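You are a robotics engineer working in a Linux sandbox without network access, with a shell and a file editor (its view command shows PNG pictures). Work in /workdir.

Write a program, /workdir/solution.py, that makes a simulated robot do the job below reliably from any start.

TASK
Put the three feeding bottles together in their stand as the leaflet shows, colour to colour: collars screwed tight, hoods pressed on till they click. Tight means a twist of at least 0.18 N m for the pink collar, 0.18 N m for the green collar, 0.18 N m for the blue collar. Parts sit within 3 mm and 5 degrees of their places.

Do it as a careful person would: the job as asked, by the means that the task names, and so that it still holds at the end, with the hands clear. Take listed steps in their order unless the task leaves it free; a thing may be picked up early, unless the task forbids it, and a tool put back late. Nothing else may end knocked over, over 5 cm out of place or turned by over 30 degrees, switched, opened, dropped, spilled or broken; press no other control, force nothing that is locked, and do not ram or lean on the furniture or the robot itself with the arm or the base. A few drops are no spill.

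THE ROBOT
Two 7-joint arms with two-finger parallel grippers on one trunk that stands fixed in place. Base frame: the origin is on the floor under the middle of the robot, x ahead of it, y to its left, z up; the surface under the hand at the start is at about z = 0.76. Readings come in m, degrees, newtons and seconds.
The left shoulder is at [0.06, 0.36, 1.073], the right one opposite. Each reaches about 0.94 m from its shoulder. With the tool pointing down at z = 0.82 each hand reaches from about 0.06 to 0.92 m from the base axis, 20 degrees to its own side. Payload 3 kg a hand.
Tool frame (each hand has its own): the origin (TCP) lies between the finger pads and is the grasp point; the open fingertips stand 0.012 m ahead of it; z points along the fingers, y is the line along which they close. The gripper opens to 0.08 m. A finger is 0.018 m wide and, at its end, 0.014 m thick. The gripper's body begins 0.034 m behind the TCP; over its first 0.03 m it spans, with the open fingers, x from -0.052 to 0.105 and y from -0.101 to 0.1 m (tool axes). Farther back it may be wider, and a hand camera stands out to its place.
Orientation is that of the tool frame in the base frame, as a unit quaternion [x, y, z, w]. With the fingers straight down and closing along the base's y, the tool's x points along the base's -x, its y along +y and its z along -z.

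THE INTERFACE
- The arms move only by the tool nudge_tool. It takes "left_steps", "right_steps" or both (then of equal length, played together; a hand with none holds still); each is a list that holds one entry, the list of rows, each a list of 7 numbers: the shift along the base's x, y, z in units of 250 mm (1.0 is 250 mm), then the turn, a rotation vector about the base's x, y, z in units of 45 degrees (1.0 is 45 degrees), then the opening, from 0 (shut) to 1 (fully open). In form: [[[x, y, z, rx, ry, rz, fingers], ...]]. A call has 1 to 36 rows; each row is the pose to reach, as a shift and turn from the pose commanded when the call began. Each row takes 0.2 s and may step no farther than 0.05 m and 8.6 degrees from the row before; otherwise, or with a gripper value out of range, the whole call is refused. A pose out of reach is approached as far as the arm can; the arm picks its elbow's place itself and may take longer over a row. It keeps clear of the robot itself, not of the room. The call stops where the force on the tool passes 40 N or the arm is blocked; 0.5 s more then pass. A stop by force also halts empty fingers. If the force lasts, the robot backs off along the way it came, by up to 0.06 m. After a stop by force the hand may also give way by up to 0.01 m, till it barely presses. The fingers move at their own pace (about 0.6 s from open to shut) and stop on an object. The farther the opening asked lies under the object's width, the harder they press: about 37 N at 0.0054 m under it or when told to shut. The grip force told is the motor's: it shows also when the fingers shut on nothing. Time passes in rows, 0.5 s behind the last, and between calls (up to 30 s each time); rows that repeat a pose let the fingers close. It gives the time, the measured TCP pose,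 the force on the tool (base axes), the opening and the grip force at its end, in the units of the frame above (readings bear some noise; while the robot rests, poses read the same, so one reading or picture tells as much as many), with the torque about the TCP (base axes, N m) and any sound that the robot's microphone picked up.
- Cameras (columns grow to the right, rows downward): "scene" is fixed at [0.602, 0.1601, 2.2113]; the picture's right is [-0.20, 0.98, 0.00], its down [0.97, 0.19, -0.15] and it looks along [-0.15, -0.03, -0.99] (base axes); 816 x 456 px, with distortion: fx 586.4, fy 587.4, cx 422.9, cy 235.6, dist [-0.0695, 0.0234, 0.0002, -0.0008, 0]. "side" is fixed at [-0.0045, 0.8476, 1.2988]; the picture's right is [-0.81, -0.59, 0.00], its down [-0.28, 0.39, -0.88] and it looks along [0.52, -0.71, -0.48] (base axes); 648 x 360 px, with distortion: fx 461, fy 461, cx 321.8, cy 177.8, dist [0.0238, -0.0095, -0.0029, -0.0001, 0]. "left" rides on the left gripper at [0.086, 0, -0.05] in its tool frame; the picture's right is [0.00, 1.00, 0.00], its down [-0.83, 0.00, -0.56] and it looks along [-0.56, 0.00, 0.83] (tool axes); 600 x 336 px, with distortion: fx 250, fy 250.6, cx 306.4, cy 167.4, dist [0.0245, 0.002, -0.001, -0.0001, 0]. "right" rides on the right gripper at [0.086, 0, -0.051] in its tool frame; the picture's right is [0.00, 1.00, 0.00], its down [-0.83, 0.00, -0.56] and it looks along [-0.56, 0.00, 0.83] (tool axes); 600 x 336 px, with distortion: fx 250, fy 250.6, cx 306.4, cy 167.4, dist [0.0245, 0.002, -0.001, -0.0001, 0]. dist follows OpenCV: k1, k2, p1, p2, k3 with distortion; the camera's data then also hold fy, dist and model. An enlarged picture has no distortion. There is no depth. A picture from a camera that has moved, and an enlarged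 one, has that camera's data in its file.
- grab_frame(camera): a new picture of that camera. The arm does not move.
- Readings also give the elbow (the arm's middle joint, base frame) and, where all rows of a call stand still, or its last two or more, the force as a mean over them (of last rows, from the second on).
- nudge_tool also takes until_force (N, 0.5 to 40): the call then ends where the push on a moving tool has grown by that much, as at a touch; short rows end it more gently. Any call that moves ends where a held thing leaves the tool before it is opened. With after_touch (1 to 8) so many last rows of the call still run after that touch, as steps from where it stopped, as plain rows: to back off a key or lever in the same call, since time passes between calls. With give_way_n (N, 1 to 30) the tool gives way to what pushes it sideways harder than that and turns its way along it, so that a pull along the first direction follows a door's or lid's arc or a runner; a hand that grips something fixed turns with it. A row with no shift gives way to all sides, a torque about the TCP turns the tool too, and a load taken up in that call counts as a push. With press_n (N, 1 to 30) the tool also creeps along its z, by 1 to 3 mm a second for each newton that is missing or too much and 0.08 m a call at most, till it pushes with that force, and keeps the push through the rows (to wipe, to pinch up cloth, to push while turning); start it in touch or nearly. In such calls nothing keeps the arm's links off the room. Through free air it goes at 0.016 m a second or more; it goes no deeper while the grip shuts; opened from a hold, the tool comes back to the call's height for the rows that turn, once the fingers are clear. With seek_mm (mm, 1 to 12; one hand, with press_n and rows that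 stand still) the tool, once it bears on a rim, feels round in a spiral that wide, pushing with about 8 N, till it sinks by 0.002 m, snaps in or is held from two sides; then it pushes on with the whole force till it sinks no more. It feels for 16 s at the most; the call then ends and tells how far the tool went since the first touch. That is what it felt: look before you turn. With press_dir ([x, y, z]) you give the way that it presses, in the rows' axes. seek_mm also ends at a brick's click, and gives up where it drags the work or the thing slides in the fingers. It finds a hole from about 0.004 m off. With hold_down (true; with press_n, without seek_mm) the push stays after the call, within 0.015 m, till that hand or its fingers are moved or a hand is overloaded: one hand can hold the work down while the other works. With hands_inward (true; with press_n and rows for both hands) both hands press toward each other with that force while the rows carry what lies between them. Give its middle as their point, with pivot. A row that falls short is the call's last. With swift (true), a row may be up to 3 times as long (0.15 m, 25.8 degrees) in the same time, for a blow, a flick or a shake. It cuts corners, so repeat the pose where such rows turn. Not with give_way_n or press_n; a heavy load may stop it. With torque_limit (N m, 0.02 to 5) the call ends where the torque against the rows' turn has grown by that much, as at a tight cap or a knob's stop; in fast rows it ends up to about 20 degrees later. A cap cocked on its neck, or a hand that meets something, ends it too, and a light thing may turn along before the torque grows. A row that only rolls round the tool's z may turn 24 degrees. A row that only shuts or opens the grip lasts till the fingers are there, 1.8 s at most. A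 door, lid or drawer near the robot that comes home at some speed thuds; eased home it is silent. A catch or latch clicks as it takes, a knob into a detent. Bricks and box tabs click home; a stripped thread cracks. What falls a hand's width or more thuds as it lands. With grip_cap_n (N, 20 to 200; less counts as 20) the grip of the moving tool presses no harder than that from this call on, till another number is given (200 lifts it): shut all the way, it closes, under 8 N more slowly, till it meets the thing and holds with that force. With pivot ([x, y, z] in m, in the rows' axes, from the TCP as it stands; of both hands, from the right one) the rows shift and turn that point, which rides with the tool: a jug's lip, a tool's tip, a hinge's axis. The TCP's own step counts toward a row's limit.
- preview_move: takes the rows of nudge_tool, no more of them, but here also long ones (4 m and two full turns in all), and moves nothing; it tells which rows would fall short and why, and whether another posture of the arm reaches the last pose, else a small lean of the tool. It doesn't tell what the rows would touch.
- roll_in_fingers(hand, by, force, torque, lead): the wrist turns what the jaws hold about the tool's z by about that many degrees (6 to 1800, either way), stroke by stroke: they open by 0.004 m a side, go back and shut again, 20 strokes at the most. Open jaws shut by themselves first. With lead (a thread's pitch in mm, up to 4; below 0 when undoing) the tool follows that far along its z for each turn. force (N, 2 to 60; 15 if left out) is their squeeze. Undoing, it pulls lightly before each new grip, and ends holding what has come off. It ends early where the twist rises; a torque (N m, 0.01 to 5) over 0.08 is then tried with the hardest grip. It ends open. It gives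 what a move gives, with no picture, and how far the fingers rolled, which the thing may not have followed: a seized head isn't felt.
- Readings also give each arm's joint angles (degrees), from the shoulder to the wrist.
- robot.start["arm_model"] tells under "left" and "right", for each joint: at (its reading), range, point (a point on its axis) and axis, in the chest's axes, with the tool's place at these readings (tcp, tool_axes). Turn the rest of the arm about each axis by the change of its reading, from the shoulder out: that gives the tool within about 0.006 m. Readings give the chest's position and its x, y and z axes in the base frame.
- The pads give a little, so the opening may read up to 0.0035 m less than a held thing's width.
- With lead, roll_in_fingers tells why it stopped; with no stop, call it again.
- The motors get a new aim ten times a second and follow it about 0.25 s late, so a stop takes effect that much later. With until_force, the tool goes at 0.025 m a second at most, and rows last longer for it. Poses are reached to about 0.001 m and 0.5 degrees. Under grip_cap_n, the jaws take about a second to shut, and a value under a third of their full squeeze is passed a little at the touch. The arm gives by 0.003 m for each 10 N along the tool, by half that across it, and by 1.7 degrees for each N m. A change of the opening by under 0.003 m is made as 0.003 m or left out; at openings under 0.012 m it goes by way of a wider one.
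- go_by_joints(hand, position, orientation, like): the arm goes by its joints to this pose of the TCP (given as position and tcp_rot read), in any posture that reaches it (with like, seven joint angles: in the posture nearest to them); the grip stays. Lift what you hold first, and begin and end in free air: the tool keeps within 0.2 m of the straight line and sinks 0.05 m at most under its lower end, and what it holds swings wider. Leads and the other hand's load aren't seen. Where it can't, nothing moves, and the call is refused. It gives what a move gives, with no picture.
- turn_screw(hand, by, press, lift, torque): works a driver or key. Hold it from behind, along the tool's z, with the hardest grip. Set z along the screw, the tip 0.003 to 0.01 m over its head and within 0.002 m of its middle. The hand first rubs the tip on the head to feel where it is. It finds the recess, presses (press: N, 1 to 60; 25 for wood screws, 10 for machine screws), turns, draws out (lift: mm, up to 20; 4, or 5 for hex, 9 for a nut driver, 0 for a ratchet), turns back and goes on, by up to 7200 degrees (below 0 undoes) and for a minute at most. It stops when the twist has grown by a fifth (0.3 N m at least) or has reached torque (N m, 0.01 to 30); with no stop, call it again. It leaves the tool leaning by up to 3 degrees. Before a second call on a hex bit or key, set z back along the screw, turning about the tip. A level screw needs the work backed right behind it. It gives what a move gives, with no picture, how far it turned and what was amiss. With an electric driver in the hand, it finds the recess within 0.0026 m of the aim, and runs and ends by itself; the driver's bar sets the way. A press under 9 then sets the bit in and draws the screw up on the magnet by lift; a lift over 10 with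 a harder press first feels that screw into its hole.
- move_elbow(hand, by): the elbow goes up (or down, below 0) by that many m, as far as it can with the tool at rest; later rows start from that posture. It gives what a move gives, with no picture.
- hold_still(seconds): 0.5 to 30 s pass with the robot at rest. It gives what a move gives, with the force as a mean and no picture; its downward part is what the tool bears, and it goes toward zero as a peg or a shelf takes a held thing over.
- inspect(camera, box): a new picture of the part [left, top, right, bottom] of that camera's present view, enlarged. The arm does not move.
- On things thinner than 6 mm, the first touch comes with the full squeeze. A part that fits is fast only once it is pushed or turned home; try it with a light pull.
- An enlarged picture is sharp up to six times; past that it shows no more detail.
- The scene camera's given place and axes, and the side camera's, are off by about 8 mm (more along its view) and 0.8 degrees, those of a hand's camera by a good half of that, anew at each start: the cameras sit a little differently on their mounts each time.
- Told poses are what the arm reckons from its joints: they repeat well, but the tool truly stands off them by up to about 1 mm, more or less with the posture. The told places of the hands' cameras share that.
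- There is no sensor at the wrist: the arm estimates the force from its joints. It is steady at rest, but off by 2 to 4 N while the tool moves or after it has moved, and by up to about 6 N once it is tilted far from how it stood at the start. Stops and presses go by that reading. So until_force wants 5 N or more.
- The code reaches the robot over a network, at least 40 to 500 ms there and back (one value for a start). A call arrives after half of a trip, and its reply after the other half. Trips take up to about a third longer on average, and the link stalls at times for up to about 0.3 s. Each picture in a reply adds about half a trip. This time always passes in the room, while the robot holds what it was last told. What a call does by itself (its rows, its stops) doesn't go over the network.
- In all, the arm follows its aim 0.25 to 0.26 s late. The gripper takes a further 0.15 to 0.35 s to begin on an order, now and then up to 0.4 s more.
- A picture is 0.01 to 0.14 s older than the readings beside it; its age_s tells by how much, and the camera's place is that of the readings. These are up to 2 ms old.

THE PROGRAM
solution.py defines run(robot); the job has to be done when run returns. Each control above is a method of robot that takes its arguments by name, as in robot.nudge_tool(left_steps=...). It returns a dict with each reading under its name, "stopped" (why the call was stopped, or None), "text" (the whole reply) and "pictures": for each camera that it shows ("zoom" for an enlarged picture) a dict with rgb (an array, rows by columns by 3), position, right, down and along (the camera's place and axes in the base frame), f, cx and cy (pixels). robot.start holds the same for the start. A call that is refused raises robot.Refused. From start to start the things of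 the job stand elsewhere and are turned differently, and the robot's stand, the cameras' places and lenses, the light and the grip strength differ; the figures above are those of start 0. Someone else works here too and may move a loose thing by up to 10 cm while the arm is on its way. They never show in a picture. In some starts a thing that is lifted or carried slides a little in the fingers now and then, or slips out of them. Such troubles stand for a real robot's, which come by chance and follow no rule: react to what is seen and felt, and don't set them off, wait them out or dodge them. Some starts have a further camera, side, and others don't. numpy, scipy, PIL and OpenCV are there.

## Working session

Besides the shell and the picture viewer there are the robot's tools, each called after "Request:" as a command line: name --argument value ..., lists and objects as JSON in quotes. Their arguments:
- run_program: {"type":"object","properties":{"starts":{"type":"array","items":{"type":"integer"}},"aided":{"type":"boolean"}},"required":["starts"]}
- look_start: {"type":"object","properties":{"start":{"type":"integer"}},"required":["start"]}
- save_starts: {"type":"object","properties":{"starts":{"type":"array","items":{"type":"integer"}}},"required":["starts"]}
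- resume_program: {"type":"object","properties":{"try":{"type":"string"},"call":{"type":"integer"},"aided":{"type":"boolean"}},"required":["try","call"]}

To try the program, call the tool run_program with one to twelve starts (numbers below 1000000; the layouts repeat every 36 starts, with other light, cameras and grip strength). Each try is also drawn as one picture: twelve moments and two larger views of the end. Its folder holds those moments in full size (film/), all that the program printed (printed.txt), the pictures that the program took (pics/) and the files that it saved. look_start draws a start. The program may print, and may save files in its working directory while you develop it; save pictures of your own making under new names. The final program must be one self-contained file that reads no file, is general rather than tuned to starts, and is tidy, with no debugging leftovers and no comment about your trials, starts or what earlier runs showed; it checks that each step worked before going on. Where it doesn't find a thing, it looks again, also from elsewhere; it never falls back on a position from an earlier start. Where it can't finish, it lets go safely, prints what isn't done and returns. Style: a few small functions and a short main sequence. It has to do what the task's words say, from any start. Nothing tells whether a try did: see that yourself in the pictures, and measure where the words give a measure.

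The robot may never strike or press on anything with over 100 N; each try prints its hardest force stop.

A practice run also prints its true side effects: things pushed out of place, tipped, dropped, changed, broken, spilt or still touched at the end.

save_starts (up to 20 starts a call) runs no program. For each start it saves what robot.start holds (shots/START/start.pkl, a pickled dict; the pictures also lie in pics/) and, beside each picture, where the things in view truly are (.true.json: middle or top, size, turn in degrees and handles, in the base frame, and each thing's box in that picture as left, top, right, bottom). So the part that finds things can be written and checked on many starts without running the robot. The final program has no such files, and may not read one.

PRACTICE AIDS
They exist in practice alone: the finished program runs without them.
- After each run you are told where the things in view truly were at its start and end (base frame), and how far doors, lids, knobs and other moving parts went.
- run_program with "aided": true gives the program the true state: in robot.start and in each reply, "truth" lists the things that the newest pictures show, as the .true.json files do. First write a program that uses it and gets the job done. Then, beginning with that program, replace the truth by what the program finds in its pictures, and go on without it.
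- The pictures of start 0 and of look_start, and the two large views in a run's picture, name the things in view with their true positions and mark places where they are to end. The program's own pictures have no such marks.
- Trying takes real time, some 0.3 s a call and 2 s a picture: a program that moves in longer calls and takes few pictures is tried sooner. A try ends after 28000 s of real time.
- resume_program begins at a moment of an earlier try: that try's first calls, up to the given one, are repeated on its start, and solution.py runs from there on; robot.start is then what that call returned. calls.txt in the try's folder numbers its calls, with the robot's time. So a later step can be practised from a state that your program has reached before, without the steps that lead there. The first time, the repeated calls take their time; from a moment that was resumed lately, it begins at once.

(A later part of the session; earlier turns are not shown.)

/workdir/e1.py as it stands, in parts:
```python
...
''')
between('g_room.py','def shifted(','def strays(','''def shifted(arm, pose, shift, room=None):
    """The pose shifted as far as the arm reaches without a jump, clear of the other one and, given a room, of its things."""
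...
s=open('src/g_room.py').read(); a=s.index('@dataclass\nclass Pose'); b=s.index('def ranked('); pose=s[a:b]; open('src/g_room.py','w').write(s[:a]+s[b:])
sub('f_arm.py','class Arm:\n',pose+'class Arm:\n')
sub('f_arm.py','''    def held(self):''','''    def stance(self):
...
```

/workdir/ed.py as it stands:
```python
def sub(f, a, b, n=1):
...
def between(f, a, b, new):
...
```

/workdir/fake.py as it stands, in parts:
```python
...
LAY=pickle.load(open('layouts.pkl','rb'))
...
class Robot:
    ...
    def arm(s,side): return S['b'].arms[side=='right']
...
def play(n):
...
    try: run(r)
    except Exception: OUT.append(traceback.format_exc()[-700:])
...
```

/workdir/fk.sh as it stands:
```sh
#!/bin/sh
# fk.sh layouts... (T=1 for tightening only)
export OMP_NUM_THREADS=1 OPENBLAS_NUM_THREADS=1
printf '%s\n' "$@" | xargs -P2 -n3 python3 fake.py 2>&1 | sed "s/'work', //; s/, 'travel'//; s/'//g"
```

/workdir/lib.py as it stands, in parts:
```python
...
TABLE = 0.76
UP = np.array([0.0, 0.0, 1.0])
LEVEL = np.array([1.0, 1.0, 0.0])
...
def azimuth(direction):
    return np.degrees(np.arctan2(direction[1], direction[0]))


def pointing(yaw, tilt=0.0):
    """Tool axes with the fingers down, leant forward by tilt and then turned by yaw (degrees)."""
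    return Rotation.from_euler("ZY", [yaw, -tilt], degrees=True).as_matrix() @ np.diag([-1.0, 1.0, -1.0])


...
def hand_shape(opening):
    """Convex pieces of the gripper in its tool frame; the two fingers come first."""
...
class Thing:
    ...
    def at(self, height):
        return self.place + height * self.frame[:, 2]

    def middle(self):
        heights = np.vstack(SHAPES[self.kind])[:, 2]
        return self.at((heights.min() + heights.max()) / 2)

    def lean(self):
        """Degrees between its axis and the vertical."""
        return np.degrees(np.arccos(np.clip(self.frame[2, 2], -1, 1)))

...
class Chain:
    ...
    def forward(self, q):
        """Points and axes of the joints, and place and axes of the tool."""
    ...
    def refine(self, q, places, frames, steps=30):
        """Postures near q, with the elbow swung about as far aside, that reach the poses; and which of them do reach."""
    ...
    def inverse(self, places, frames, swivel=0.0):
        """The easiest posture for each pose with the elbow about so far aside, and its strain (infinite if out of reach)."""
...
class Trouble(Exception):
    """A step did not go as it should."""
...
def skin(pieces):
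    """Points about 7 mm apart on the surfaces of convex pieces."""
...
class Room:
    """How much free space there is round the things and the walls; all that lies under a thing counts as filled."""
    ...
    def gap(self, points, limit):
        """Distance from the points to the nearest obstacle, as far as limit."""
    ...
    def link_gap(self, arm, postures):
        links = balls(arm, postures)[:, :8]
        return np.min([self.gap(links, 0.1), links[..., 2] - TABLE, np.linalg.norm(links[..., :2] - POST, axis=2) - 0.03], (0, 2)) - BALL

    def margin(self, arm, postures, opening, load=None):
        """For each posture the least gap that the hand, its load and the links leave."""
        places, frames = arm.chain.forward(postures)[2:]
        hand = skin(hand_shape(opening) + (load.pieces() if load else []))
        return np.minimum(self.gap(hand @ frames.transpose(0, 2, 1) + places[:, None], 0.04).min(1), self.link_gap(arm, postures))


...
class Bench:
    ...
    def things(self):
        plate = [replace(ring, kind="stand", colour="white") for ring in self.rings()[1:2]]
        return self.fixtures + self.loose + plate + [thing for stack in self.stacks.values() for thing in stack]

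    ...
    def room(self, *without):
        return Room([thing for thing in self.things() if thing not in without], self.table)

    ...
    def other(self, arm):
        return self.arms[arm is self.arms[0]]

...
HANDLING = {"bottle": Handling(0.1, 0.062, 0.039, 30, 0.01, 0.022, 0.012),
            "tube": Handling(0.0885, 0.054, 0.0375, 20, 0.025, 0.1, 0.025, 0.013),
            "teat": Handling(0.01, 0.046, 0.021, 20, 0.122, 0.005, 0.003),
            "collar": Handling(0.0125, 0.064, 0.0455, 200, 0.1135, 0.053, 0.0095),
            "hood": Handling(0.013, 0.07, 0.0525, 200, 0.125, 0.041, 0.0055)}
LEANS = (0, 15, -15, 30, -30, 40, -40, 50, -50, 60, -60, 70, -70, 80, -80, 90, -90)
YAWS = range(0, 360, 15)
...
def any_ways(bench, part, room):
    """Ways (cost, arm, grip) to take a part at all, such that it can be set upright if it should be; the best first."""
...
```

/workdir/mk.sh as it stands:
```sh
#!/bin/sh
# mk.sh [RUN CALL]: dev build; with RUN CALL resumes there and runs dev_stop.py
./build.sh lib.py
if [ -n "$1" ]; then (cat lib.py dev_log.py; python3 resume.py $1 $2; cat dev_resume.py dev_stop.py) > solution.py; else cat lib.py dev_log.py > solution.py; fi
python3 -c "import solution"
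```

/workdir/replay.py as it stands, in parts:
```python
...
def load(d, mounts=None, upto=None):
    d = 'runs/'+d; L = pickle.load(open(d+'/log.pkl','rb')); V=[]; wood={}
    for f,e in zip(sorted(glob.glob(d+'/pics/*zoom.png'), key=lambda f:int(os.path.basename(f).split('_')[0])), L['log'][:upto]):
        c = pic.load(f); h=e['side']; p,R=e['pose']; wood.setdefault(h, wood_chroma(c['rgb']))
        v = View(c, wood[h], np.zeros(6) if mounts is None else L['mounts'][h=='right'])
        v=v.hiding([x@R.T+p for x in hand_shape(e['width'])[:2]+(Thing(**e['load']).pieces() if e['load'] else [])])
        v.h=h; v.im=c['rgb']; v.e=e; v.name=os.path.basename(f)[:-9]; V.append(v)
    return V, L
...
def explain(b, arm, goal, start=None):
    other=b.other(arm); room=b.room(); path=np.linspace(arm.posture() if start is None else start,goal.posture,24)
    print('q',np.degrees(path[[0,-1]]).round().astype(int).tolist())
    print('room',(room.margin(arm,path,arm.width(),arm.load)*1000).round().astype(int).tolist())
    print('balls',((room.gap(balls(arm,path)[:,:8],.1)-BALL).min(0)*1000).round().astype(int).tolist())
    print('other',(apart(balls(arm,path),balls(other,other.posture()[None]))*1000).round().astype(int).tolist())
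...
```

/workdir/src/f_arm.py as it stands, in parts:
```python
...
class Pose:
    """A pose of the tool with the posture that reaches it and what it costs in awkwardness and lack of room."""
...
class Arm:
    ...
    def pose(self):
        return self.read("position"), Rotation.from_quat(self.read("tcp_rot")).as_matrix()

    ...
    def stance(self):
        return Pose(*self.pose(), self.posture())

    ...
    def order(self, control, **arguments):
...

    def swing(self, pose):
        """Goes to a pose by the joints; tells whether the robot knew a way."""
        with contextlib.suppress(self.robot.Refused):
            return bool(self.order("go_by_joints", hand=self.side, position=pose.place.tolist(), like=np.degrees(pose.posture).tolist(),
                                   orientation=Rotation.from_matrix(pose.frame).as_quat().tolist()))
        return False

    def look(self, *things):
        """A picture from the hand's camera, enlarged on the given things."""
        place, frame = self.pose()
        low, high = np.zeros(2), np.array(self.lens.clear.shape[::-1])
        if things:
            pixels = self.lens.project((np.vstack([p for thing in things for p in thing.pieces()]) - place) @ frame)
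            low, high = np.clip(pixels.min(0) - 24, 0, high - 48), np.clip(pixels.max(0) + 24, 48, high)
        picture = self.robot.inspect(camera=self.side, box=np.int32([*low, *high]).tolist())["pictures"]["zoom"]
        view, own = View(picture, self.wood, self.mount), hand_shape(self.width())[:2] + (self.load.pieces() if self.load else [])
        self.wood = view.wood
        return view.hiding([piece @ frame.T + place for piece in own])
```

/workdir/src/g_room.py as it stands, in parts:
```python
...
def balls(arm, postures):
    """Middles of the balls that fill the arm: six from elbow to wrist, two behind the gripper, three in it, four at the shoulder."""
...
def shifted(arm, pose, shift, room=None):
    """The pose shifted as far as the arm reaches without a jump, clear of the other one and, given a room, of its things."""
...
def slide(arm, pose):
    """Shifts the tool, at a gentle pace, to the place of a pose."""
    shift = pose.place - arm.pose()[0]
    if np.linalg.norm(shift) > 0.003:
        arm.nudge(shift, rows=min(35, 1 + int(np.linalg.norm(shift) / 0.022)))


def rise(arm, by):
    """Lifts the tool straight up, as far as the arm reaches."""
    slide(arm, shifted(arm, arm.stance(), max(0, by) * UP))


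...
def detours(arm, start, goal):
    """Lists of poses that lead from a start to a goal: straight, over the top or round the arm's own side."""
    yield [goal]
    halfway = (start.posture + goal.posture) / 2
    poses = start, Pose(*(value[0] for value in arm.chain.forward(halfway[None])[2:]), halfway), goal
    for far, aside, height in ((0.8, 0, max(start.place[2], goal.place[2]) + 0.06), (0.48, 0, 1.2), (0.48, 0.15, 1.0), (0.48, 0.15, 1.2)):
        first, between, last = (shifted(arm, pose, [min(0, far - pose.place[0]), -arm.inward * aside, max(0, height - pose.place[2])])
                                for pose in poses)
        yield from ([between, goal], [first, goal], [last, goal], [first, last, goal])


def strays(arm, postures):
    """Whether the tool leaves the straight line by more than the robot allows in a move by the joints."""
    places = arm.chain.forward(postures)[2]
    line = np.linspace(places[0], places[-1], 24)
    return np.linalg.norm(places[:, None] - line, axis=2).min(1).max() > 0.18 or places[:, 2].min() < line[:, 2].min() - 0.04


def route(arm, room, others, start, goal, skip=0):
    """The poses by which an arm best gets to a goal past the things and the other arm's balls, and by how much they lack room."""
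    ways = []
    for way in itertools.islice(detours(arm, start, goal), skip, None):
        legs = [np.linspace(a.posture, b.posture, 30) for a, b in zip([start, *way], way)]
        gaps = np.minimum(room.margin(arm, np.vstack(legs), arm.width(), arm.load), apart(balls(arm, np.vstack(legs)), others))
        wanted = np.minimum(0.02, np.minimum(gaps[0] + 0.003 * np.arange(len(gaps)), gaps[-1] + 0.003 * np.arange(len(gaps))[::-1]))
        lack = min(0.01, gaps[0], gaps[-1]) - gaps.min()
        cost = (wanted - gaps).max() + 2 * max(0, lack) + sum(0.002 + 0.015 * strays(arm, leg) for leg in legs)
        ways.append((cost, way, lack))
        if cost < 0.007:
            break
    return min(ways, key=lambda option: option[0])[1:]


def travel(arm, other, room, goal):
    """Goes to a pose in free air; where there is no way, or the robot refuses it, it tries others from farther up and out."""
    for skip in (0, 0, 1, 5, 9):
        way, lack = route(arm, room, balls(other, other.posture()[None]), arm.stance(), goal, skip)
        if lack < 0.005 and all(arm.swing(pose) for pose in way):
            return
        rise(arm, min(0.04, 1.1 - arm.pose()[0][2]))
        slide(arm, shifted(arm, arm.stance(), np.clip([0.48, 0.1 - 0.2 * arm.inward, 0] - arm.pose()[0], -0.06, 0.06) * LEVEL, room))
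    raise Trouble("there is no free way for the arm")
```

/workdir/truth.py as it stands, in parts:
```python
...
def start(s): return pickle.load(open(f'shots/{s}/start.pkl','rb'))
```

```bash
cd /workdir && cp -r src src_bak_033 && python3 - <<'E'
from ed import *
between('f_arm.py','    def swing(self, pose):','    def look(self','''    def halfway(self, start, goal):
        """The pose between two others in a move by the joints."""
        posture = (start.posture + goal.posture) / 2
        return Pose(*(value[0] for value in self.chain.forward(posture[None])[2:]), posture)

    def swing(self, pose, splits=3):
        """Goes to a pose by the joints, in stages if the robot refuses the whole way."""
        try:
            self.order("go_by_joints", hand=self.side, position=pose.place.tolist(), like=np.degrees(pose.posture).tolist(),
                       orientation=Rotation.from_matrix(pose.frame).as_quat().tolist())
        except self.robot.Refused:
            if not splits:
                raise
            for stage in (self.halfway(self.stance(), pose), pose):
                self.swing(stage, splits - 1)

''')
sub('g_room.py','''    halfway = (start.posture + goal.posture) / 2
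    poses = start, Pose(*(value[0] for value in arm.chain.forward(halfway[None])[2:]), halfway), goal
''','''    poses = start, arm.halfway(start, goal), goal
''')
between('g_room.py','def strays(','def route(','')
sub('g_room.py','sum(0.002 + 0.015 * strays(arm, leg) for leg in legs)','0.002 * len(legs)')
sub('g_room.py','''        if lack < 0.005 and all(arm.swing(pose) for pose in way):
            return
''','''        if lack < 0.005:
            with contextlib.suppress(arm.robot.Refused):
                return [arm.swing(pose) for pose in way]
''')
E
cat ed.py; sed -n '/^def detours/,$p' src/g_room.py; grep -n "def go_by_joints" -A32 fake.py
```

```text
def sub(f, a, b, n=1):
    p='src/'+f.removesuffix('.py')+'.py'; s=open(p).read(); assert s.count(a)>=1, (f,a[:60]); assert n==0 or s.count(a)==n,(f,a[:60],s.count(a)); open(p,'w').write(s.replace(a,b))
def between(f, a, b, new):
    p='src/'+f.removesuffix('.py')+'.py'; s=open(p).read(); i=s.index(a); j=s.index(b,i) if b else len(s); open(p,'w').write(s[:i]+new+s[j:])
def detours(arm, start, goal):
    """Lists of poses that lead from a start to a goal: straight, over the top or round the arm's own side."""
    yield [goal]
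    poses = start, arm.halfway(start, goal), goal
    for far, aside, height in ((0.8, 0, max(start.place[2], goal.place[2]) + 0.06), (0.48, 0, 1.2), (0.48, 0.15, 1.0), (0.48, 0.15, 1.2)):
        first, between, last = (shifted(arm, pose, [min(0, far - pose.place[0]), -arm.inward * aside, max(0, height - pose.place[2])])
                                for pose in poses)
        yield from ([between, goal], [first, goal], [last, goal], [first, last, goal])


def route(arm, room, others, start, goal, skip=0):
    """The poses by which an arm best gets to a goal past the things and the other arm's balls, and by how much they lack room."""
    ways = []
    for way in itertools.islice(detours(arm, start, goal), skip, None):
        legs = [np.linspace(a.posture, b.posture, 30) for a, b in zip([start, *way], way)]
        gaps = np.minimum(room.margin(arm, np.vstack(legs), arm.width(), arm.load), apart(balls(arm, np.vstack(legs)), others))
        wanted = np.minimum(0.02, np.minimum(gaps[0] + 0.003 * np.arange(len(gaps)), gaps[-1] + 0.003 * np.arange(len(gaps))[::-1]))
        lack = min(0.01, gaps[0], gaps[-1]) - gaps.min()
        cost = (wanted - gaps).max() + 2 * max(0, lack) + 0.002 * len(legs)
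        ways.append((cost, way, lack))
        if cost < 0.007:
            break
    return min(ways, key=lambda option: option[0])[1:]


def travel(arm, other, room, goal):
    """Goes to a pose in free air; where there is no way, or the robot refuses it, it tries others from farther up and out."""
    for skip in (0, 0, 1, 5, 9):
        way, lack = route(arm, room, balls(other, other.posture()[None]), arm.stance(), goal, skip)
        if lack < 0.005:
            with contextlib.suppress(arm.robot.Refused):
                return [arm.swing(pose) for pose in way]
        rise(arm, min(0.04, 1.1 - arm.pose()[0][2]))
        slide(arm, shifted(arm, arm.stance(), np.clip([0.48, 0.1 - 0.2 * arm.inward, 0] - arm.pose()[0], -0.06, 0.06) * LEVEL, room))
    raise Trouble("there is no free way for the arm")
29:    def go_by_joints(s,hand,position,orientation,like):
30-        a=s.arm(hand); q,ok=a.chain.refine(np.radians([like]),np.array([position]),Rotation.from_quat([orientation]).as_matrix())
31-        if not ok[0]: OUT.append('swing unreachable')
32-        s.check(a,np.linspace(a.posture(),q[0],24),'swing'); s.set(a,q[0]); s.clock+=3; return dict(stopped=None,text='')
33-    def nudge_tool(s,left_steps=None,right_steps=None,**o):
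34-        a=s.arm('left' if left_steps else 'right'); rows=np.array((left_steps or right_steps)[0]); p,R=a.pose(); q=a.posture()[None]; path=[q[0]]; short=False
35-        d=np.diff(np.vstack([np.zeros(7),rows]),axis=0)
36-        if len(rows)>36 or np.linalg.norm(d[:,:3],axis=1).max()>.2 or np.linalg.norm(d[:,3:6],axis=1).max()*45>(24 if abs(R[2,2])>.999 and not d[:,3:5].any() else 8.6): raise s.Refused('rows')
37-        if np.abs(rows[:,:6]).max()>1e-9:
38-          for r in rows[:-1] if len(rows)<8 else list(rows[:-2:2])+[rows[-1]]:
39-            q,ok=a.chain.refine(q,(p+r[:3]*.25)[None],(turn(np.radians(r[3:6]*45))@R)[None],16); path.append(q[0]); short|=not ok[0]
40-          if short and np.linalg.norm(a.chain.forward(q)[2][0]-p-rows[-1,:3]*.25)>.0015: OUT.append('short %s %.0f mm'%([f.name for f in traceback.extract_stack()][3:-3],1000*np.linalg.norm(a.chain.forward(q)[2][0]-p-rows[-1,:3]*.25)))
41-          s.check(a,path,'nudge'); s.set(a,q[0])
42-        w=rows[-1,6]*.08
43-        if w==0:
44-            w=a.width()
45-            if 'grip_cap_n' in o:
46-                t=min([t for t in S['b'].loose]+[st[-1] for st in S['b'].stacks.values()],key=lambda t:np.linalg.norm((t.at(np.linspace(0,np.vstack(SHAPES[t.kind])[:,2].max(),12)[:,None])-p)[:,:2],axis=1).min())
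47-                w=.0528 if t.kind=='collar' and .8<p[2]<.87 else HANDLING[t.kind].width
48-                if t.kind=='tube' and (p-t.place)@t.frame[:,2]<.075: w=.007
49-        a.readings[a.side+'_gripper_width']=w; s.clock+=.2*len(rows)+1
50-        return dict(stopped=None,text='heard: snap' if 'press_n' in o else '')
51-_init=Bench.__init__
52-def init(s,r): _init(s,r); S['b']=s; S['n']=r.n; [r.set(a,a.posture()) for a in s.arms]
53-Bench.__init__=init
54-class V:
55-    def hiding(s,p): return s
56-Arm.look=lambda s,*t:V()
57-Arm.check_load=lambda s,v:True
58-lib.fit=lambda things,*a,**k:[replace(t,match=1.0) for t in things]
59-Bench.confirm=lambda s,a:V()
60-def note_furniture(s,v):
61-    if s.table: return
```

```bash
cd /workdir && python3 - <<'E'
from ed import *
between('g_room.py','def travel(',None,'''def travel(arm, other, room, goal):
    """Goes to a pose in free air; where there is no way, it looks for one from farther up and out."""
    for _ in range(4):
        way, lack = route(arm, room, balls(other, other.posture()[None]), arm.stance(), goal)
        if lack < 0.005:
            for pose in way:
                arm.swing(pose)
            return
        rise(arm, min(0.04, 1.1 - arm.pose()[0][2]))
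        slide(arm, shifted(arm, arm.stance(), np.clip([0.48, 0.1 - 0.2 * arm.inward, 0] - arm.pose()[0], -0.06, 0.06) * LEVEL, room))
    raise Trouble("there is no free way for the arm")
''')
sub('g_room.py','start, goal, skip=0):','start, goal):')
sub('g_room.py','itertools.islice(detours(arm, start, goal), skip, None)','detours(arm, start, goal)')
E
./mk.sh; time ./fk.sh 15 9 11 24 25 26 | cut -c1-400
```

```text
24 sim 919 real 118 [tube] bo0.5/0.6/0.4 tu0.6/0.9/1.4 te0.4/0.1/0.6 co0.3/0.3/1.0 ho0.8/0.1/1.1 
    l nudge [add, fetch, pick, glide] room 4 other 464 x1 
    r nudge [add, fetch, pick, glide] room 4 other 297 x1 
    r nudge [add, fetch, pick, glide] room 4 other 320 x1 
    r nudge [add, fetch, pick, glide] room 4 other 317 x1 
    r nudge [add, fetch, pick, rise, slide] room 4 other 317 x1 
    r nudge [add, line_up, go, carry, rise, slide] room 4 other 316 x1
15 sim 991 real 151 [tube, teat] bo0.8/0.4/0.0 tu0.5/0.9/1.8 te0.6/0.7/1.6 co0.6/0.2/1.0 ho1.0/0.1/1.0 
    l nudge [add, fetch, take_anyhow, pick, glide] room 4 other 463 x1 
    l nudge [add, fetch, take_anyhow, pick, rise, slide] room 4 other 463 x1 
    l swing [add, fetch, take_anyhow, pick, go] room 0 other 411 x1 
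    l nudge [add, fetch, take_anyhow, pick, glide] room 4 other 471 x1 
    Trouble: there is no free way for the arm.(2, pink) x1
25 sim 941 real 123 [tube] bo0.6/0.5/0.0 tu0.6/0.8/1.7 te0.3/0.2/0.9 co0.4/0.6/1.1 ho0.7/0.4/1.0 
    l nudge [add, fetch, pick, glide] room 4 other 467 x1 
    l nudge [add, fetch, take_anyhow, pick, glide] room 4 other 440 x1 
    r nudge [run_down, press] room 4 other 240 x1
9 sim 961 real 131 [tube] bo0.7/0.4/0.5 tu0.4/0.8/2.0 te0.5/0.2/0.7 co0.5/0.1/1.5 ho0.9/0.5/1.1 
    l nudge [add, fetch, take_anyhow, pick, glide] room 4 other 463 x1 
    l nudge [add, fetch, take_anyhow, pick, rise, slide] room 4 other 463 x1 
    r nudge [run_down, take_collar, glide] room 4 other 200 x1 
    r nudge [run_down, press] room 4 other 201 x1
26 sim 832 real 143 [] bo0.7/0.7/0.0 tu0.1/0.5/1.0 te0.2/0.1/0.5 co0.6/0.3/0.6 ho0.4/0.4/0.6 
    l nudge [add, fetch, pick, glide] room 4 other 391 x1 
    Trouble: no hand can get at the tube.(1, pink) x6 
    Not done: the pink bottle lacks its vent tube and all that comes after.(6, green) x1
11 sim 964 real 117 [tube] bo0.4/0.6/0.6 tu0.9/0.6/1.6 te0.3/0.3/0.7 co0.7/0.5/1.1 ho0.8/0.7/0.9 
    l nudge [add, fetch, pick, glide] room 4 other 466 x1
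real	6m39.448s
user	12m37.188s
sys	0m15.457s
```

```bash
cd /workdir && sed -n 1,28p fake.py | cut -c1-260; sed -n 60,120p fake.py | cut -c1-260; cat replay.py | cut -c1-240
```

```text
"""kinematic fake robot: runs the planner over the stored layouts. python3 fake.py first last"""
import os, lib, truth, pickle, sys, time, traceback
from lib import *
LAY=pickle.load(open('layouts.pkl','rb'))
try: TABLES=pickle.load(open('tables.pkl','rb'))
except Exception: TABLES={}
OUT=[]; S={}
class Robot:
    class Refused(Exception): pass
    def __init__(s,n): s.start=truth.start(n); s.n=n; s.clock=0
    def arm(s,side): return S['b'].arms[side=='right']
    def set(s,a,q):
        _,_,p,R=a.chain.forward(q[None]); a.readings.update({a.side+'_joint angles':np.degrees(q),a.side+'_position':p[0],a.side+'_tcp_rot':Rotation.from_matrix(R[0]).as_quat()})
    def check(s,a,path,what):
        b=S['b']; path=np.array(path); P,R=a.chain.forward(path)[2:]
        if a.load:
            pts=np.vstack(a.load.pieces())[::5]; low=np.array([(pts@r[2]).min()+p[2]-TABLE for p,r in zip(P,R)]); st=S['h'].setdefault(a.load.kind,np.zeros(3))
            for h,d in zip((low[1:]+low[:-1])/2,np.linalg.norm(np.diff(P,axis=0),axis=1)): st[int(h>.045)+int(h>.09)]+=d
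        if any(f.name=='carry' for f in traceback.extract_stack()) and np.ptp(P[:,2])<.01: what='swing'
        ends=[P[0],P[-1]]+([P[k]+R[k]@a.load.place for k in (0,-1)] if a.load else [])
        near=lambda t,r: any(np.linalg.norm((t.middle()-e)[:2])<r for e in ends)
        out=[] if what=='swing' else [t for t in b.loose if near(t,.045 if t.kind=='tube' else .025)]+[t for st in b.stacks.values() if near(st[0],.04) for t in st]
        hold=any(f.name in('hold_bottle','tighten') for f in traceback.extract_stack()) and what!='swing'
        if hold: out+=[t for st in b.stacks.values() for t in st[1:]]
        room=b.room(*out); m=room.margin(a,path,a.width(),a.load if what=='swing' or P[:,2].min()>.9 else None).min()
        o=b.other(a); mine,his=balls(a,path),balls(o,o.posture()[None]); g=apart(mine[:,:6] if hold else mine,his).min()
        if m<.005 or g<.0:
            OUT.append('%s %s %s room %.0f other %.0f'%(a.side[0],what,[f.name for f in traceback.extract_stack()][3:-4],m*1000,g*1000))
def note_furniture(s,v):
    if s.table: return
    L=LAY[S['n']]; s.fixtures=[Thing(**t) for t in L['fix']]; s.note_stand([Thing(**t) for t in L['rings']]); back=s.fixtures[0].place[0]+0.11
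    s.table=(np.array([back-.55,(-.45 if TABLES[S['n']]<-.43 and S['n']!=12 else -.396)]),np.array([back,.68])); S['parts']=[Thing(**t) for t in L['parts']]
Bench.note_furniture=note_furniture
def note_parts(s,v):
    if 'parts' in S:
        s.loose=S.pop('parts')
        if os.environ.get('L'):
            for k,p in enumerate(s.loose):
                if p.kind in os.environ['L'] and (p.colour in ('pink','amber')): s.loose[k]=settled(p.moved(0,turn(1.57*heading(S['n']*47+k*90)),p.middle()))
        if os.environ.get('T'):
            l=foreseen(s,'collar'); s.stacks=l.stacks; s.loose=[p for p in s.loose if p.kind=='hood']; s.busy=(0,'pink')
            for st in s.stacks.values(): st[-1].worked=1
Bench.note_parts=note_parts; Bench.note_perched=lambda s,v:None
_cal=Bench.calibrate
def cal(s,a,v): _cal(s,a,v); a.mount+=1e-6
Bench.calibrate=cal
def twist(arm,helper):
    arm.press(25,-TWIST_STROKE,rows=15); release_collar(arm,TWIST_STROKE); return .6
lib.twist=twist
_ld=lib.lay_down
def lay_down(b,a):
    S['lay'].append(str(a.load)); _ld(b,a)
lib.lay_down=lay_down
lib.print=lambda s: OUT.append(s+str(S['b'].busy)) if 'tight at' not in s else None
def play(n):
    OUT.clear(); S['lay']=[]; S['h']={}; t0=time.time(); r=Robot(n)
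    try: run(r)
    except Exception: OUT.append(traceback.format_exc()[-700:])
    print(n,'sim %.0f real %.0f'%(r.clock,time.time()-t0),S['lay'],*[k[:2]+'/'.join('%.1f'%x for x in v) for k,v in S['h'].items()],*['\n    %s x%d'%kv for kv in Counter(OUT).items()],flush=True)
if os.environ.get('T'): del STEPS['hood']
if __name__=='__main__':
    for n in map(int,sys.argv[1:]): play(n)
from lib import *
import pic, truth, pickle, glob, time, sys, os, re
from PIL import Image
def overlay(view, things, scale=1):
    im = cv2.resize(view.im, None, fx=scale, fy=scale, interpolation=cv2.INTER_CUBIC)
    for t in things:
        p, n = view.outline(t)
        for u in (view.project(p)+.5)*scale-.5:
            if 0<=u[0]<im.shape[1]-1 and 0<=u[1]<im.shape[0]-1: im[int(round(u[1])), int(round(u[0]))] = (255,0,0)
    return im
def load(d, mounts=None, upto=None):
    d = 'runs/'+d; L = pickle.load(open(d+'/log.pkl','rb')); V=[]; wood={}
    for f,e in zip(sorted(glob.glob(d+'/pics/*zoom.png'), key=lambda f:int(os.path.basename(f).split('_')[0])), L['log'][:upto]):
        c = pic.load(f); h=e['side']; p,R=e['pose']; wood.setdefault(h, wood_chroma(c['rgb']))
        v = View(c, wood[h], np.zeros(6) if mounts is None else L['mounts'][h=='right'])
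        v=v.hiding([x@R.T+p for x in hand_shape(e['width'])[:2]+(Thing(**e['load']).pieces() if e['load'] else [])])
        v.h=h; v.im=c['rgb']; v.e=e; v.name=os.path.basename(f)[:-9]; V.append(v)
    return V, L
def sheet(ims, cols, out='v/a.png'):
    ims = list(ims); ims += [np.zeros_like(ims[0])]*(-len(ims)%cols)
    Image.fromarray(np.vstack([np.hstack(ims[k:k+cols]) for k in range(0,len(ims),cols)])).save(out)
def true_things(s, T=None):
    out=[]
    for t in (T or truth.things(s%36)):
        n=t['name']; c=np.array(t['centre'])
        if n=='vent tube' or n=='bottle stand' or 'leaflet' in n: continue
        kind=n.split()[-1]; col='amber' if kind=='teat' else n.split()[0]
        out.append(Thing(kind,col,np.array([c[0],c[1],TABLE]),np.eye(3)))
    return out
def crop(v, t, half=40, scale=4, tint=False, reach=3):
    c=np.int32(v.project(t.middle())); pad=200
    src = v.im if not tint else np.repeat(np.uint8(np.clip(v.tints[t.colour]*100,0,255))[...,None],3,2)
    im=cv2.copyMakeBorder(src,pad,pad,pad,pad,cv2.BORDER_CONSTANT)
    c=np.clip(c,-pad+half,np.array(v.rgb.shape[1::-1])+pad-half-1)
    im=cv2.resize(im[c[1]+pad-half:c[1]+pad+half,c[0]+pad-half:c[0]+pad+half],None,fx=scale,fy=scale,interpolation=cv2.INTER_CUBIC)
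    p,n=v.outline(t)
    def dot(u,col):
        u=(u-c+half+.5)*scale-.5
        if 0<=u[0]<im.shape[1]-1 and 0<=u[1]<im.shape[0]-1: im[int(u[1]):int(u[1])+2,int(u[0]):int(u[0])+2]=col
    for u in v.project(p): dot(u,(255,0,0))
    pts,gaps,_=v.edges(t,reach)
    for q,g in zip(pts,gaps):
        k=np.argmin(np.linalg.norm(p-q,axis=1))
        if np.isfinite(g): dot(v.project(q)+g*n[k],(255,255,0))
    return im
def edgeplot(v, things, scale=2, reach=6):
    im=cv2.resize(v.im,None,fx=scale,fy=scale,interpolation=cv2.INTER_CUBIC)
    def dot(u,col):
        u=(u+.5)*scale-.5
        if 0<=u[0]<im.shape[1]-1 and 0<=u[1]<im.shape[0]-1: im[int(u[1]):int(u[1])+2,int(u[0]):int(u[0])+2]=col
    for t in things:
        p,n=v.outline(t)
        for u in v.project(p): dot(u,(255,0,0))
        pts,gaps,_=v.edges(t,reach)
        for q,g in zip(pts,gaps):
            k=np.argmin(np.linalg.norm(p-q,axis=1))
            if np.isfinite(g): dot(v.project(q)+g*n[k],(255,255,0))
    return im
def things_of(e):
    s=e['state']; T=[Thing(**t) for t in s['fixtures']+s['loose']+sum(s['stacks'].values(),[])]
    rings=[t for t in T if t.kind=='ring']
    return T+[replace(r,kind='stand',colour='white') for r in rings[1:2]]
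def same(v, f=600, size=(300,400), c=(150,60)):
    M=np.array([[f/v.f,0,c[0]-f/v.f*v.centre[0]],[0,f/v.f,c[1]-f/v.f*v.centre[1]]])
    return cv2.warpAffine(v.im,M,size,flags=cv2.INTER_CUBIC)
class _Fake:
    class Refused(Exception): pass
    def __init__(s,n): s.start=truth.start(n%36)
def bench_at(run, i):
    """bench as at look i of a run (other arm: its last logged posture or lookout)"""
    L=pickle.load(open(f'runs/{run}/log.pkl','rb')); e=L['log'][i]; s=e['state']; b=Bench(_Fake(int(run.split('start')[1])))
    T=lambda d: d and Thing(**d)
    b.table=s['table']; b.fixtures=[T(d) for d in s['fixtures']]; b.loose=[T(d) for d in s['loose']]; b.stacks={c:[T(d) for d in v] for c,v in s['stacks'].items()}
    for a,m,w,l in zip(b.arms,s['mounts'],s['woods'],s['loads']):
        a.mount,a.wood,a.load=m,w,T(l)
        if a.side==e['side']: put(a,e['q'])
        else: put(a,b.lookout(a,LOOKOUTS[a.side][0]).posture)
    return b
def put(a,q):
    _,_,p,R=a.chain.forward(np.array(q)[None]); a.readings[a.side+'_joint angles']=np.degrees(q); a.readings[a.side+'_position']=p[0]; a.readings[a.side+'_tcp_rot']=Rotation.from_matrix(R[0]).as_quat()
def explain(b, arm, goal, start=None):
    other=b.other(arm); room=b.room(); path=np.linspace(arm.posture() if start is None else start,goal.posture,24)
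    print('q',np.degrees(path[[0,-1]]).round().astype(int).tolist())
    print('room',(room.margin(arm,path,arm.width(),arm.load)*1000).round().astype(int).tolist())
    print('balls',((room.gap(balls(arm,path)[:,:8],.1)-BALL).min(0)*1000).round().astype(int).tolist())
    print('other',(apart(balls(arm,path),balls(other,other.posture()[None]))*1000).round().astype(int).tolist())
def bench_call(run, call):
    """bench as after a call, with both arms' logged postures"""
    L=pickle.load(open(f'runs/{run}/log.pkl','rb')); S=L['states']; s=pickle.loads(S[max(k for k in S if k<=call)]); b=Bench(_Fake(int(run.split('start')[1])))
    T=lambda d: d and Thing(**d)
    b.table=s['table']; b.fixtures=[T(d) for d in s['fixtures']]; b.loose=[T(d) for d in s['loose']]; b.stacks={c:[T(d) for d in v] for c,v in s['stacks'].items()}
    for a,m,w,l,g in zip(b.arms,s['mounts'],s['woods'],s['loads'],s.get('swings',(0,0))): a.mount,a.wood,a.load,a.swings=m,w,T(l),g
    for l in open(f'runs/{run}/trace.txt'):
        m=re.match(r' *(\d+) +\S+ +([lr]) .* w (\S+) .*q (\[.*\])',l)
        if m and int(m[1])<=call:
            a=b.arms[m[2]=='r']; put(a,np.radians(eval(m[4]))); a.readings[a.side+'_gripper_width']=float(m[3])
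    return b
```

```bash
cd /workdir && cat > t29.py <<'E'
import fake,lib,sys
from lib import *
from replay import explain
class Stop(BaseException): pass
def pr(s):
    if 'Trouble' in s: print(s); raise Stop
lib.print=pr
_tr=lib.travel
def travel(arm,other,room,goal):
    try: _tr(arm,other,room,goal)
    except Trouble:
        b=fake.S['b']; print(arm.side,arm.load,arm.pose()[0],goal.place,goal.cost); explain(b,arm,goal); raise
lib.travel=travel
try: fake.play(int(sys.argv[1]))
except Stop: pass
b=fake.S['b']; print(fake.S['lay'], b.table)
for t in b.things():
    if t.kind in('tube','stand','leaflet','rack','teat'): print(t,t.middle().round(3),round(t.lean()),round(azimuth(t.frame[:,2 if t.lean()>30 else 0])))
for p in b.loose:
    if p.kind=='tube':
        print(p.middle().round(3),[round(w[0],1) for w in any_ways(b,p,b.room(p))],[round(w[0],1) for w in any_ways(b,p,Room([],b.table))], [(str(o),[round(w[0],1) for w in any_ways(b,p,b.room(p,o))][:1]) for o in b.things() if o is not p and np.linalg.norm((o.middle()-p.middle())[:2])<.25 ])
E
export OMP_NUM_THREADS=1; python3 t29.py 26 > /tmp/26.txt 2>&1 & python3 t29.py 15; wait; cat /tmp/26.txt
```

```text
15 sim 425 real 69 ['tube'] bo0.8/0.4/0.0 tu0.5/0.9/1.8 te0.5/0.4/0.5 
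    l nudge ['work', 'add', 'fetch', 'take_anyhow', 'pick', 'glide'] room 4 other 463 x1 
    l nudge ['work', 'add', 'fetch', 'take_anyhow', 'pick', 'rise', 'slide'] room 4 other 463 x1 
    l swing ['work', 'add', 'fetch', 'take_anyhow', 'pick', 'go', 'travel', 'travel'] room 0 other 411 x1 
    l nudge ['work', 'add', 'fetch', 'take_anyhow', 'pick', 'glide'] room 4 other 471 x1 
     in add
    line_up(bench, arm, colour)
    ~~~~~~~^^^^^^^^^^^^^^^^^^^^
  File "/workdir/lib.py", line 1311, in line_up
    bench.go(arm, shifted(arm, poses[0], (how.clear + 0.035) * UP))
    ~~~~~~~~^^^^^^^^^^^^^^^^^^^^^^^^^^^^^^^^^^^^^^^^^^^^^^^^^^^^^^^
  File "/workdir/lib.py", line 841, in go
    travel(arm, self.other(arm), self.room(), goal)
    ~~~~~~^^^^^^^^^^^^^^^^^^^^^^^^^^^^^^^^^^^^^^^^^
  File "/workdir/t29.py", line 12, in travel
    b=fake.S['b']; print(arm.side,arm.load,arm.pose()[0],goal.place,goal.cost); explain(b,arm,goal); raise
                   ~~~~~^^^^^^^^^^^^^^^^^^^^^^^^^^^^^^^^^^^^^^^^^^^^^^^^^^^^^^
TypeError: <lambda>() takes 1 positional argument but 5 were given
 x1
Traceback (most recent call last):
  File "/workdir/t29.py", line 16, in <module>
    b=fake.S['b']; print(fake.S['lay'], b.table)
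                   ~~~~~^^^^^^^^^^^^^^^^^^^^^^^^
TypeError: <lambda>() takes 1 positional argument but 2 were givenTraceback (most recent call last):
  File "/workdir/t29.py", line 16, in <module>
    b=fake.S['b']; print(fake.S['lay'], b.table)
                   ~~~~~^^^^^^^^^^^^^^^^^^^^^^^^
TypeError: <lambda>() takes 1 positional argument but 2 were given
```

```bash
cd /workdir && sed -i 's/^class Stop/from builtins import print\nimport pickle\nclass Stop/' t29.py && sed -i "s/^b=fake.S\['b'\]; print(fake.S/b=fake.S['b']; pickle.dump(b,open('\/tmp\/b%s.pkl'%sys.argv[1],'wb')); print(fake.S/" t29.py && export OMP_NUM_THREADS=1; python3 t29.py 26 > /tmp/26.txt 2>&1 & OMP_NUM_THREADS=1 python3 t29.py 15; wait; cat /tmp/26.txt
```

```text
right teat [ 0.34983234 -0.04400622  0.86488163] [0.31716095 0.04013719 0.94592048] 0.36477591988045077
15 sim 425 real 72 ['tube'] bo0.8/0.4/0.0 tu0.5/0.9/1.8 te0.5/0.4/0.5 
    l nudge ['work', 'add', 'fetch', 'take_anyhow', 'pick', 'glide'] room 4 other 463 x1 
    l nudge ['work', 'add', 'fetch', 'take_anyhow', 'pick', 'rise', 'slide'] room 4 other 463 x1 
    l swing ['work', 'add', 'fetch', 'take_anyhow', 'pick', 'go', 'travel', 'travel'] room 0 other 411 x1 
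    l nudge ['work', 'add', 'fetch', 'take_anyhow', 'pick', 'glide'] room 4 other 471 x1 
    ^^^^^^^^^^^^^^^^^^^^^^^^^^^^^^^^^^^^^^^^^^^^^^^
  File "/workdir/lib.py", line 841, in go
    travel(arm, self.other(arm), self.room(), goal)
    ~~~~~~^^^^^^^^^^^^^^^^^^^^^^^^^^^^^^^^^^^^^^^^^
  File "/workdir/t29.py", line 14, in travel
    b=fake.S['b']; print(arm.side,arm.load,arm.pose()[0],goal.place,goal.cost); explain(b,arm,goal); raise
                                                                                ~~~~~~~^^^^^^^^^^^^
  File "/workdir/replay.py", line 83, in explain
    print('q',np.degrees(path[[0,-1]]).round().astype(int).tolist())
    ~~~~~^^^^^^^^^^^^^^^^^^^^^^^^^^^^^^^^^^^^^^^^^^^^^^^^^^^^^^^^^^^
TypeError: <lambda>() takes 1 positional argument but 2 were given
 x1
['tube'] (array([ 0.21340384, -0.45      ]), array([0.76340384, 0.68      ]))
leaflet [0.653 0.083 0.893] 0 0
rack [0.404 0.44  0.781] 0 0
stand [0.396 0.077 0.765] 0 25
tube [0.318 0.041 0.836] 0 0
tube [0.396 0.077 0.836] 0 0
teat [0.396 0.077 0.904] 0 0
tube [0.474 0.113 0.836] 0 0
teat [0.474 0.113 0.904] 0 0
Trouble: no hand can get at the tube.
[] (array([ 0.37015015, -0.396     ]), array([0.92015015, 0.68      ]))
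leaflet [0.81  0.148 0.893] 0 0
rack [0.554 0.49  0.781] 0 0
teat [0.483 0.03  0.782] 0 0
teat [0.409 0.153 0.782] 0 0
teat [ 0.774 -0.146  0.782] 0 0
tube [0.784 0.418 0.771] 81 -165
stand [0.637 0.171 0.765] 0 -99
tube [0.637 0.171 0.836] 0 0
tube [0.624 0.086 0.836] 0 0
[0.784 0.418 0.771] [] [np.float64(0.1), np.float64(0.1), np.float64(0.2), np.float64(0.2), np.float64(0.2), np.float64(0.2), np.float64(0.4), np.float64(0.5), np.float64(1.0), np.float64(1.1), np.float64(2.0), np.float64(4.1), np.float64(6.6)] [('rack', []), ('pink ring', []), ('pink bottle', [])]
```

```bash
cd /workdir && cat > t29b.py <<'E'
import fake,lib,pickle
from lib import *
from builtins import print
b=pickle.load(open('/tmp/b26.pkl','rb')); tube=[p for p in b.loose if p.kind=='tube'][0]; arm=b.arms[0]; room=b.room(tube)
print(tube.place,tube.at(.1))
for skew, opening, heights in ((0, 0.026, (0.058, 0.045, 0.032, 0.02)), (30, 0.036, (0.048, 0.035, 0.022)), (55, 0.054, (0.036, 0.028))):
    aims = np.array(list(itertools.product({skew, -skew, 180 + skew, 180 - skew}, (0, 20, -20, 35, -35), heights, (0.005, 0.009))))
    frames = np.array([pointing(azimuth(tube.frame[:, 2]) + yaw, tilt) for yaw, tilt in aims[:, :2]])
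    places=tube.at(aims[:, 2:3]) - aims[:, 3:] * frames[:, :, 2]
    q,s=arm.chain.inverse(places,frames); m=room.margin(arm,q,opening); up=arm.chain.refine(q,places+.06*UP,frames)[1]
    for k in np.argsort(-m)[:6]: print(aims[k],round(s[k],2),round(m[k]*1000,1),up[k],np.degrees(q[k]).round())
E
python3 t29b.py; diff <(sed -n '/^def stem_grips/,/^def dest/p' src_bak_1730/i_plan.py) <(sed -n '/^def stem_grips/,/^def dest/p' src/i_plan.py); ls shots/26/pics
```

```text
[0.83265572 0.43103726 0.76302184] [0.73725235 0.405474   0.77866529]
[0.    0.    0.058 0.005] 0.0 0.0 True [  -4.   53.    0.   82.    0.   45. -169.]
[0.    0.    0.058 0.009] 0.0 0.0 True [  -4.   52.    0.   82.    0.   45. -169.]
[0.    0.    0.045 0.005] 0.0 0.0 True [  -5.   56.    0.   78.    0.   47. -170.]
[0.    0.    0.045 0.009] 0.0 0.0 True [  -5.   55.    0.   78.    0.   47. -170.]
[0.    0.    0.032 0.009] 0.0 0.0 True [  -5.   58.    0.   73.    0.   49. -170.]
[0.    0.    0.02  0.009] 0.0 0.0 True [  -5.   61.    0.   68.    0.   52. -170.]
[2.1e+02 0.0e+00 4.8e-02 5.0e-03] 0.0 0.0 True [-5. 55.  0. 79.  0. 46. 40.]
[2.1e+02 0.0e+00 4.8e-02 9.0e-03] 0.0 0.0 True [-5. 54.  0. 79.  0. 47. 40.]
[2.1e+02 0.0e+00 3.5e-02 9.0e-03] 0.0 0.0 True [-5. 57.  0. 74.  0. 49. 40.]
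[2.1e+02 0.0e+00 2.2e-02 9.0e-03] 0.0 0.0 True [-5. 60.  0. 69.  0. 51. 40.]
[2.1e+02 2.0e+01 4.8e-02 9.0e-03] 0.03 0.0 True [ -4.  50.  -0.  92. -31.  26.  68.]
[2.1e+02 2.0e+01 3.5e-02 9.0e-03] 0.03 0.0 True [ -4.  52.  -0.  89. -29.  27.  66.]
[5.5e+01 2.0e+01 3.6e-02 9.0e-03] 0.04 2.3 True [  -9.   66.   -0.   57.   19.   68. -128.]
[-5.5e+01  0.0e+00  3.6e-02  9.0e-03] 2.1 0.0 True [ -36.   70.   48.   71.  -53.   61. -202.]
[-5.5e+01 -2.0e+01  3.6e-02  9.0e-03] 0.94 0.0 True [ -6.  52.  -0.  88.  30.  29. 109.]
[-5.5e+01  0.0e+00  2.8e-02  9.0e-03] 2.23 0.0 True [ -36.   74.   52.   68.  -57.   64. -202.]
[2.35e+02 0.00e+00 3.60e-02 9.00e-03] 0.0 0.0 True [-5. 57.  0. 74.  0. 49. 65.]
[ 2.35e+02 -2.00e+01  3.60e-02  9.00e-03] 0.04 0.0 True [-9. 66.  0. 57. 19. 68. 52.]
3,6c3,6
<     azimuth, poses = np.degrees(np.arctan2(*tube.frame[1::-1, 2])), []
<     for skew, opening in ((0, 0.026), (30, 0.036), (55, 0.054)):
<         aims = np.array(list(itertools.product({skew, -skew, 180 + skew, 180 - skew}, (0, 20, -20, 35, -35), (0.058, 0.045, 0.032, 0.02), (0.005, 0.009))))
<         frames = np.array([pointing(azimuth + yaw, tilt) for yaw, tilt in aims[:, :2]])
---
>     poses = []
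>     for skew, opening, heights in ((0, 0.026, (0.058, 0.045, 0.032, 0.02)), (30, 0.036, (0.048, 0.035, 0.022)), (55, 0.054, (0.036, 0.028))):
>         aims = np.array(list(itertools.product({skew, -skew, 180 + skew, 180 - skew}, (0, 20, -20, 35, -35), heights, (0.005, 0.009))))
>         frames = np.array([pointing(azimuth(tube.frame[:, 2]) + yaw, tilt) for yaw, tilt in aims[:, :2]])
000_left.json
000_left.png
000_left.true.json
000_right.json
000_right.png
000_right.true.json
000_scene.json
000_scene.png
000_scene.true.json
000_side.json
000_side.png
000_side.true.json
```

```bash
cd /workdir && cat > t29b.py <<'E'
import fake,lib,pickle
from lib import *
from builtins import print
np.set_printoptions(suppress=True)
b=pickle.load(open('/tmp/b26.pkl','rb')); part=[p for p in b.loose if p.kind=='tube'][0]; arm=b.arms[0]; room=b.room(part)
how, aims = HANDLING[part.kind], np.array(list(itertools.product(YAWS, LEANS)))
frames = part.frame @ np.array([pointing(*aim) for aim in aims])
aims, frames = aims[-frames[:, 2, 2] > .6], frames[-frames[:, 2, 2] > .6]
heights = how.tips + 0.008 * np.cos(np.radians(aims[:, 1:])) + 0.009 * np.abs(np.sin(np.radians(aims[:, 1:])))
places = part.at(heights) - 0.004 * frames[:, :, 2]
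fingertips = places[:, 2] + (frames[:, 2] @ np.vstack(hand_shape(how.opening)[:2]).T).min(1)
places[:, 2] += np.clip(TABLE + 0.0045 - fingertips, 0, 0.004)
q,s=arm.chain.inverse(places,frames); m=room.margin(arm,q,how.opening); up=arm.chain.refine(q,places+.13*UP,frames)[1]
for k in np.argsort(-m)[:12]: print(aims[k],round(s[k],2),round(m[k]*1000,1),up[k],np.degrees(q[k]).round(),frames[k][:,2].round(2),[round(1000*room.gap(skin([p])@frames[k].T+places[k],.04).min()) for p in hand_shape(how.opening)], room.link_gap(arm,q[k:k+1]).round(3))
print([ (str(t),t.middle().round(3)) for t in b.things()])
print([p for p in fake.LAY[26]['parts'] if p['kind']=='tube'])
E
python3 t29b.py
```

```text
[ 0 30] 1.48 0.0 True [  -5.   44.    0.  102. -153.   18.  -20.] [ 0.75  0.2  -0.63] [0, 14, 0, 21, 34, 40, 40] [0.04]
[ 0 40] 0.52 0.0 True [  -8.   45.    0.   98. -130.    6.  -44.] [ 0.63  0.17 -0.75] [0, 14, 4, 40, 34, 40, 40] [0.04]
[ 0 50] 0.17 0.0 True [   1.   45.  -12.  107.  -63.   -4. -106.] [ 0.5   0.13 -0.86] [0, 16, 0, 40, 36, 37, 40] [0.04]
[ 0 60] 0.02 0.0 True [  -5.   43.   -1.  110.  -22.    8. -149.] [ 0.35  0.09 -0.93] [0, 18, 0, 40, 36, 36, 40] [0.04]
[ 0 70] 0.0 0.0 True [  -4.   43.   -0.  104.   -6.   22. -164.] [ 0.18  0.05 -0.98] [0, 21, 0, 40, 40, 36, 34] [0.04]
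[ 0 80] 0.0 0.0 True [  -4.   46.   -0.   96.   -0.   38. -169.] [ 0.02  0.   -1.  ] [0, 25, 0, 40, 40, 36, 21] [0.04]
[ 0 90] 0.0 0.0 True [  -4.   50.    0.   84.    2.   54. -171.] [-0.15 -0.04 -0.99] [0, 21, 0, 34, 40, 40, 12] [0.019]
[15 70] 0.45 0.0 True [  -4.   43.    0.  104.   32.   22. -194.] [ 0.25 -0.18 -0.95] [0, 3, 0, 40, 40, 40, 40] [0.04]
[15 90] 0.02 0.0 True [  -7.   49.    0.   87.   20.   53. -185.] [-0.08 -0.29 -0.95] [0, 2, 0, 40, 40, 40, 39] [0.04]
[15 80] 0.09 0.0 True [  -6.   45.    0.   97.   24.   37. -188.] [ 0.09 -0.24 -0.97] [0, 6, 0, 40, 40, 40, 40] [0.04]
[195 -70] 0.03 0.0 True [ -4.  43.   0. 105.  32.  22. -14.] [ 0.25 -0.18 -0.95] [3, 0, 0, 37, 40, 40, 40] [0.04]
[195 -80] 0.02 0.0 True [-6. 45.  0. 97. 24. 37. -8.] [ 0.09 -0.24 -0.97] [6, 0, 0, 40, 40, 40, 40] [0.04]
[('leaflet', array([0.81 , 0.148, 0.893])), ('rack', array([0.554, 0.49 , 0.781])), ('teat', array([0.483, 0.03 , 0.782])), ('teat', array([0.409, 0.153, 0.782])), ('teat', array([ 0.774, -0.146,  0.782])), ('pink collar', array([ 0.571, -0.032,  0.77 ])), ('pink hood', array([ 0.663, -0.057,  0.785])), ('green collar', array([ 0.6  , -0.261,  0.77 ])), ('green hood', array([ 0.76 , -0.257,  0.785])), ('blue collar', array([ 0.445, -0.121,  0.77 ])), ('blue hood', array([ 0.608, -0.145,  0.785])), ('tube', array([0.784, 0.418, 0.771])), ('stand', array([0.637, 0.171, 0.765])), ('pink ring', array([0.65 , 0.256, 0.781])), ('pink bottle', array([0.65 , 0.256, 0.827])), ('green ring', array([0.637, 0.171, 0.781])), ('green bottle', array([0.637, 0.171, 0.827])), ('tube', array([0.637, 0.171, 0.836])), ('blue ring', array([0.624, 0.086, 0.781])), ('blue bottle', array([0.624, 0.086, 0.827])), ('tube', array([0.624, 0.086, 0.836]))]
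[{'kind': 'tube', 'colour': 'purple', 'place': array([0.83265572, 0.43103726, 0.76302184]), 'frame': array([[-0.15110409,  0.25881905, -0.95403368],
       [-0.04048822, -0.96592583, -0.25563255],
       [-0.98768834, -0.        ,  0.15643447]]), 'match': 0.0}, {'kind': 'tube', 'colour': 'purple', 'place': array([0.39257922, 0.23911557, 0.76302184]), 'frame': array([[ 0.15037446, -0.27563736,  0.94942697],
       [ 0.04311918,  0.9612617 ,  0.2722438 ],
       [-0.98768834,  0.        ,  0.15643447]]), 'match': 0.0}, {'kind': 'tube', 'colour': 'purple', 'place': array([0.46848818, 0.30298279, 0.76302184]), 'frame': array([[-0.06362763, -0.91354546, -0.40172904],
       [ 0.14290999, -0.40673664,  0.9022982 ],
       [-0.98768834,  0.        ,  0.15643447]]), 'match': 0.0}]
```

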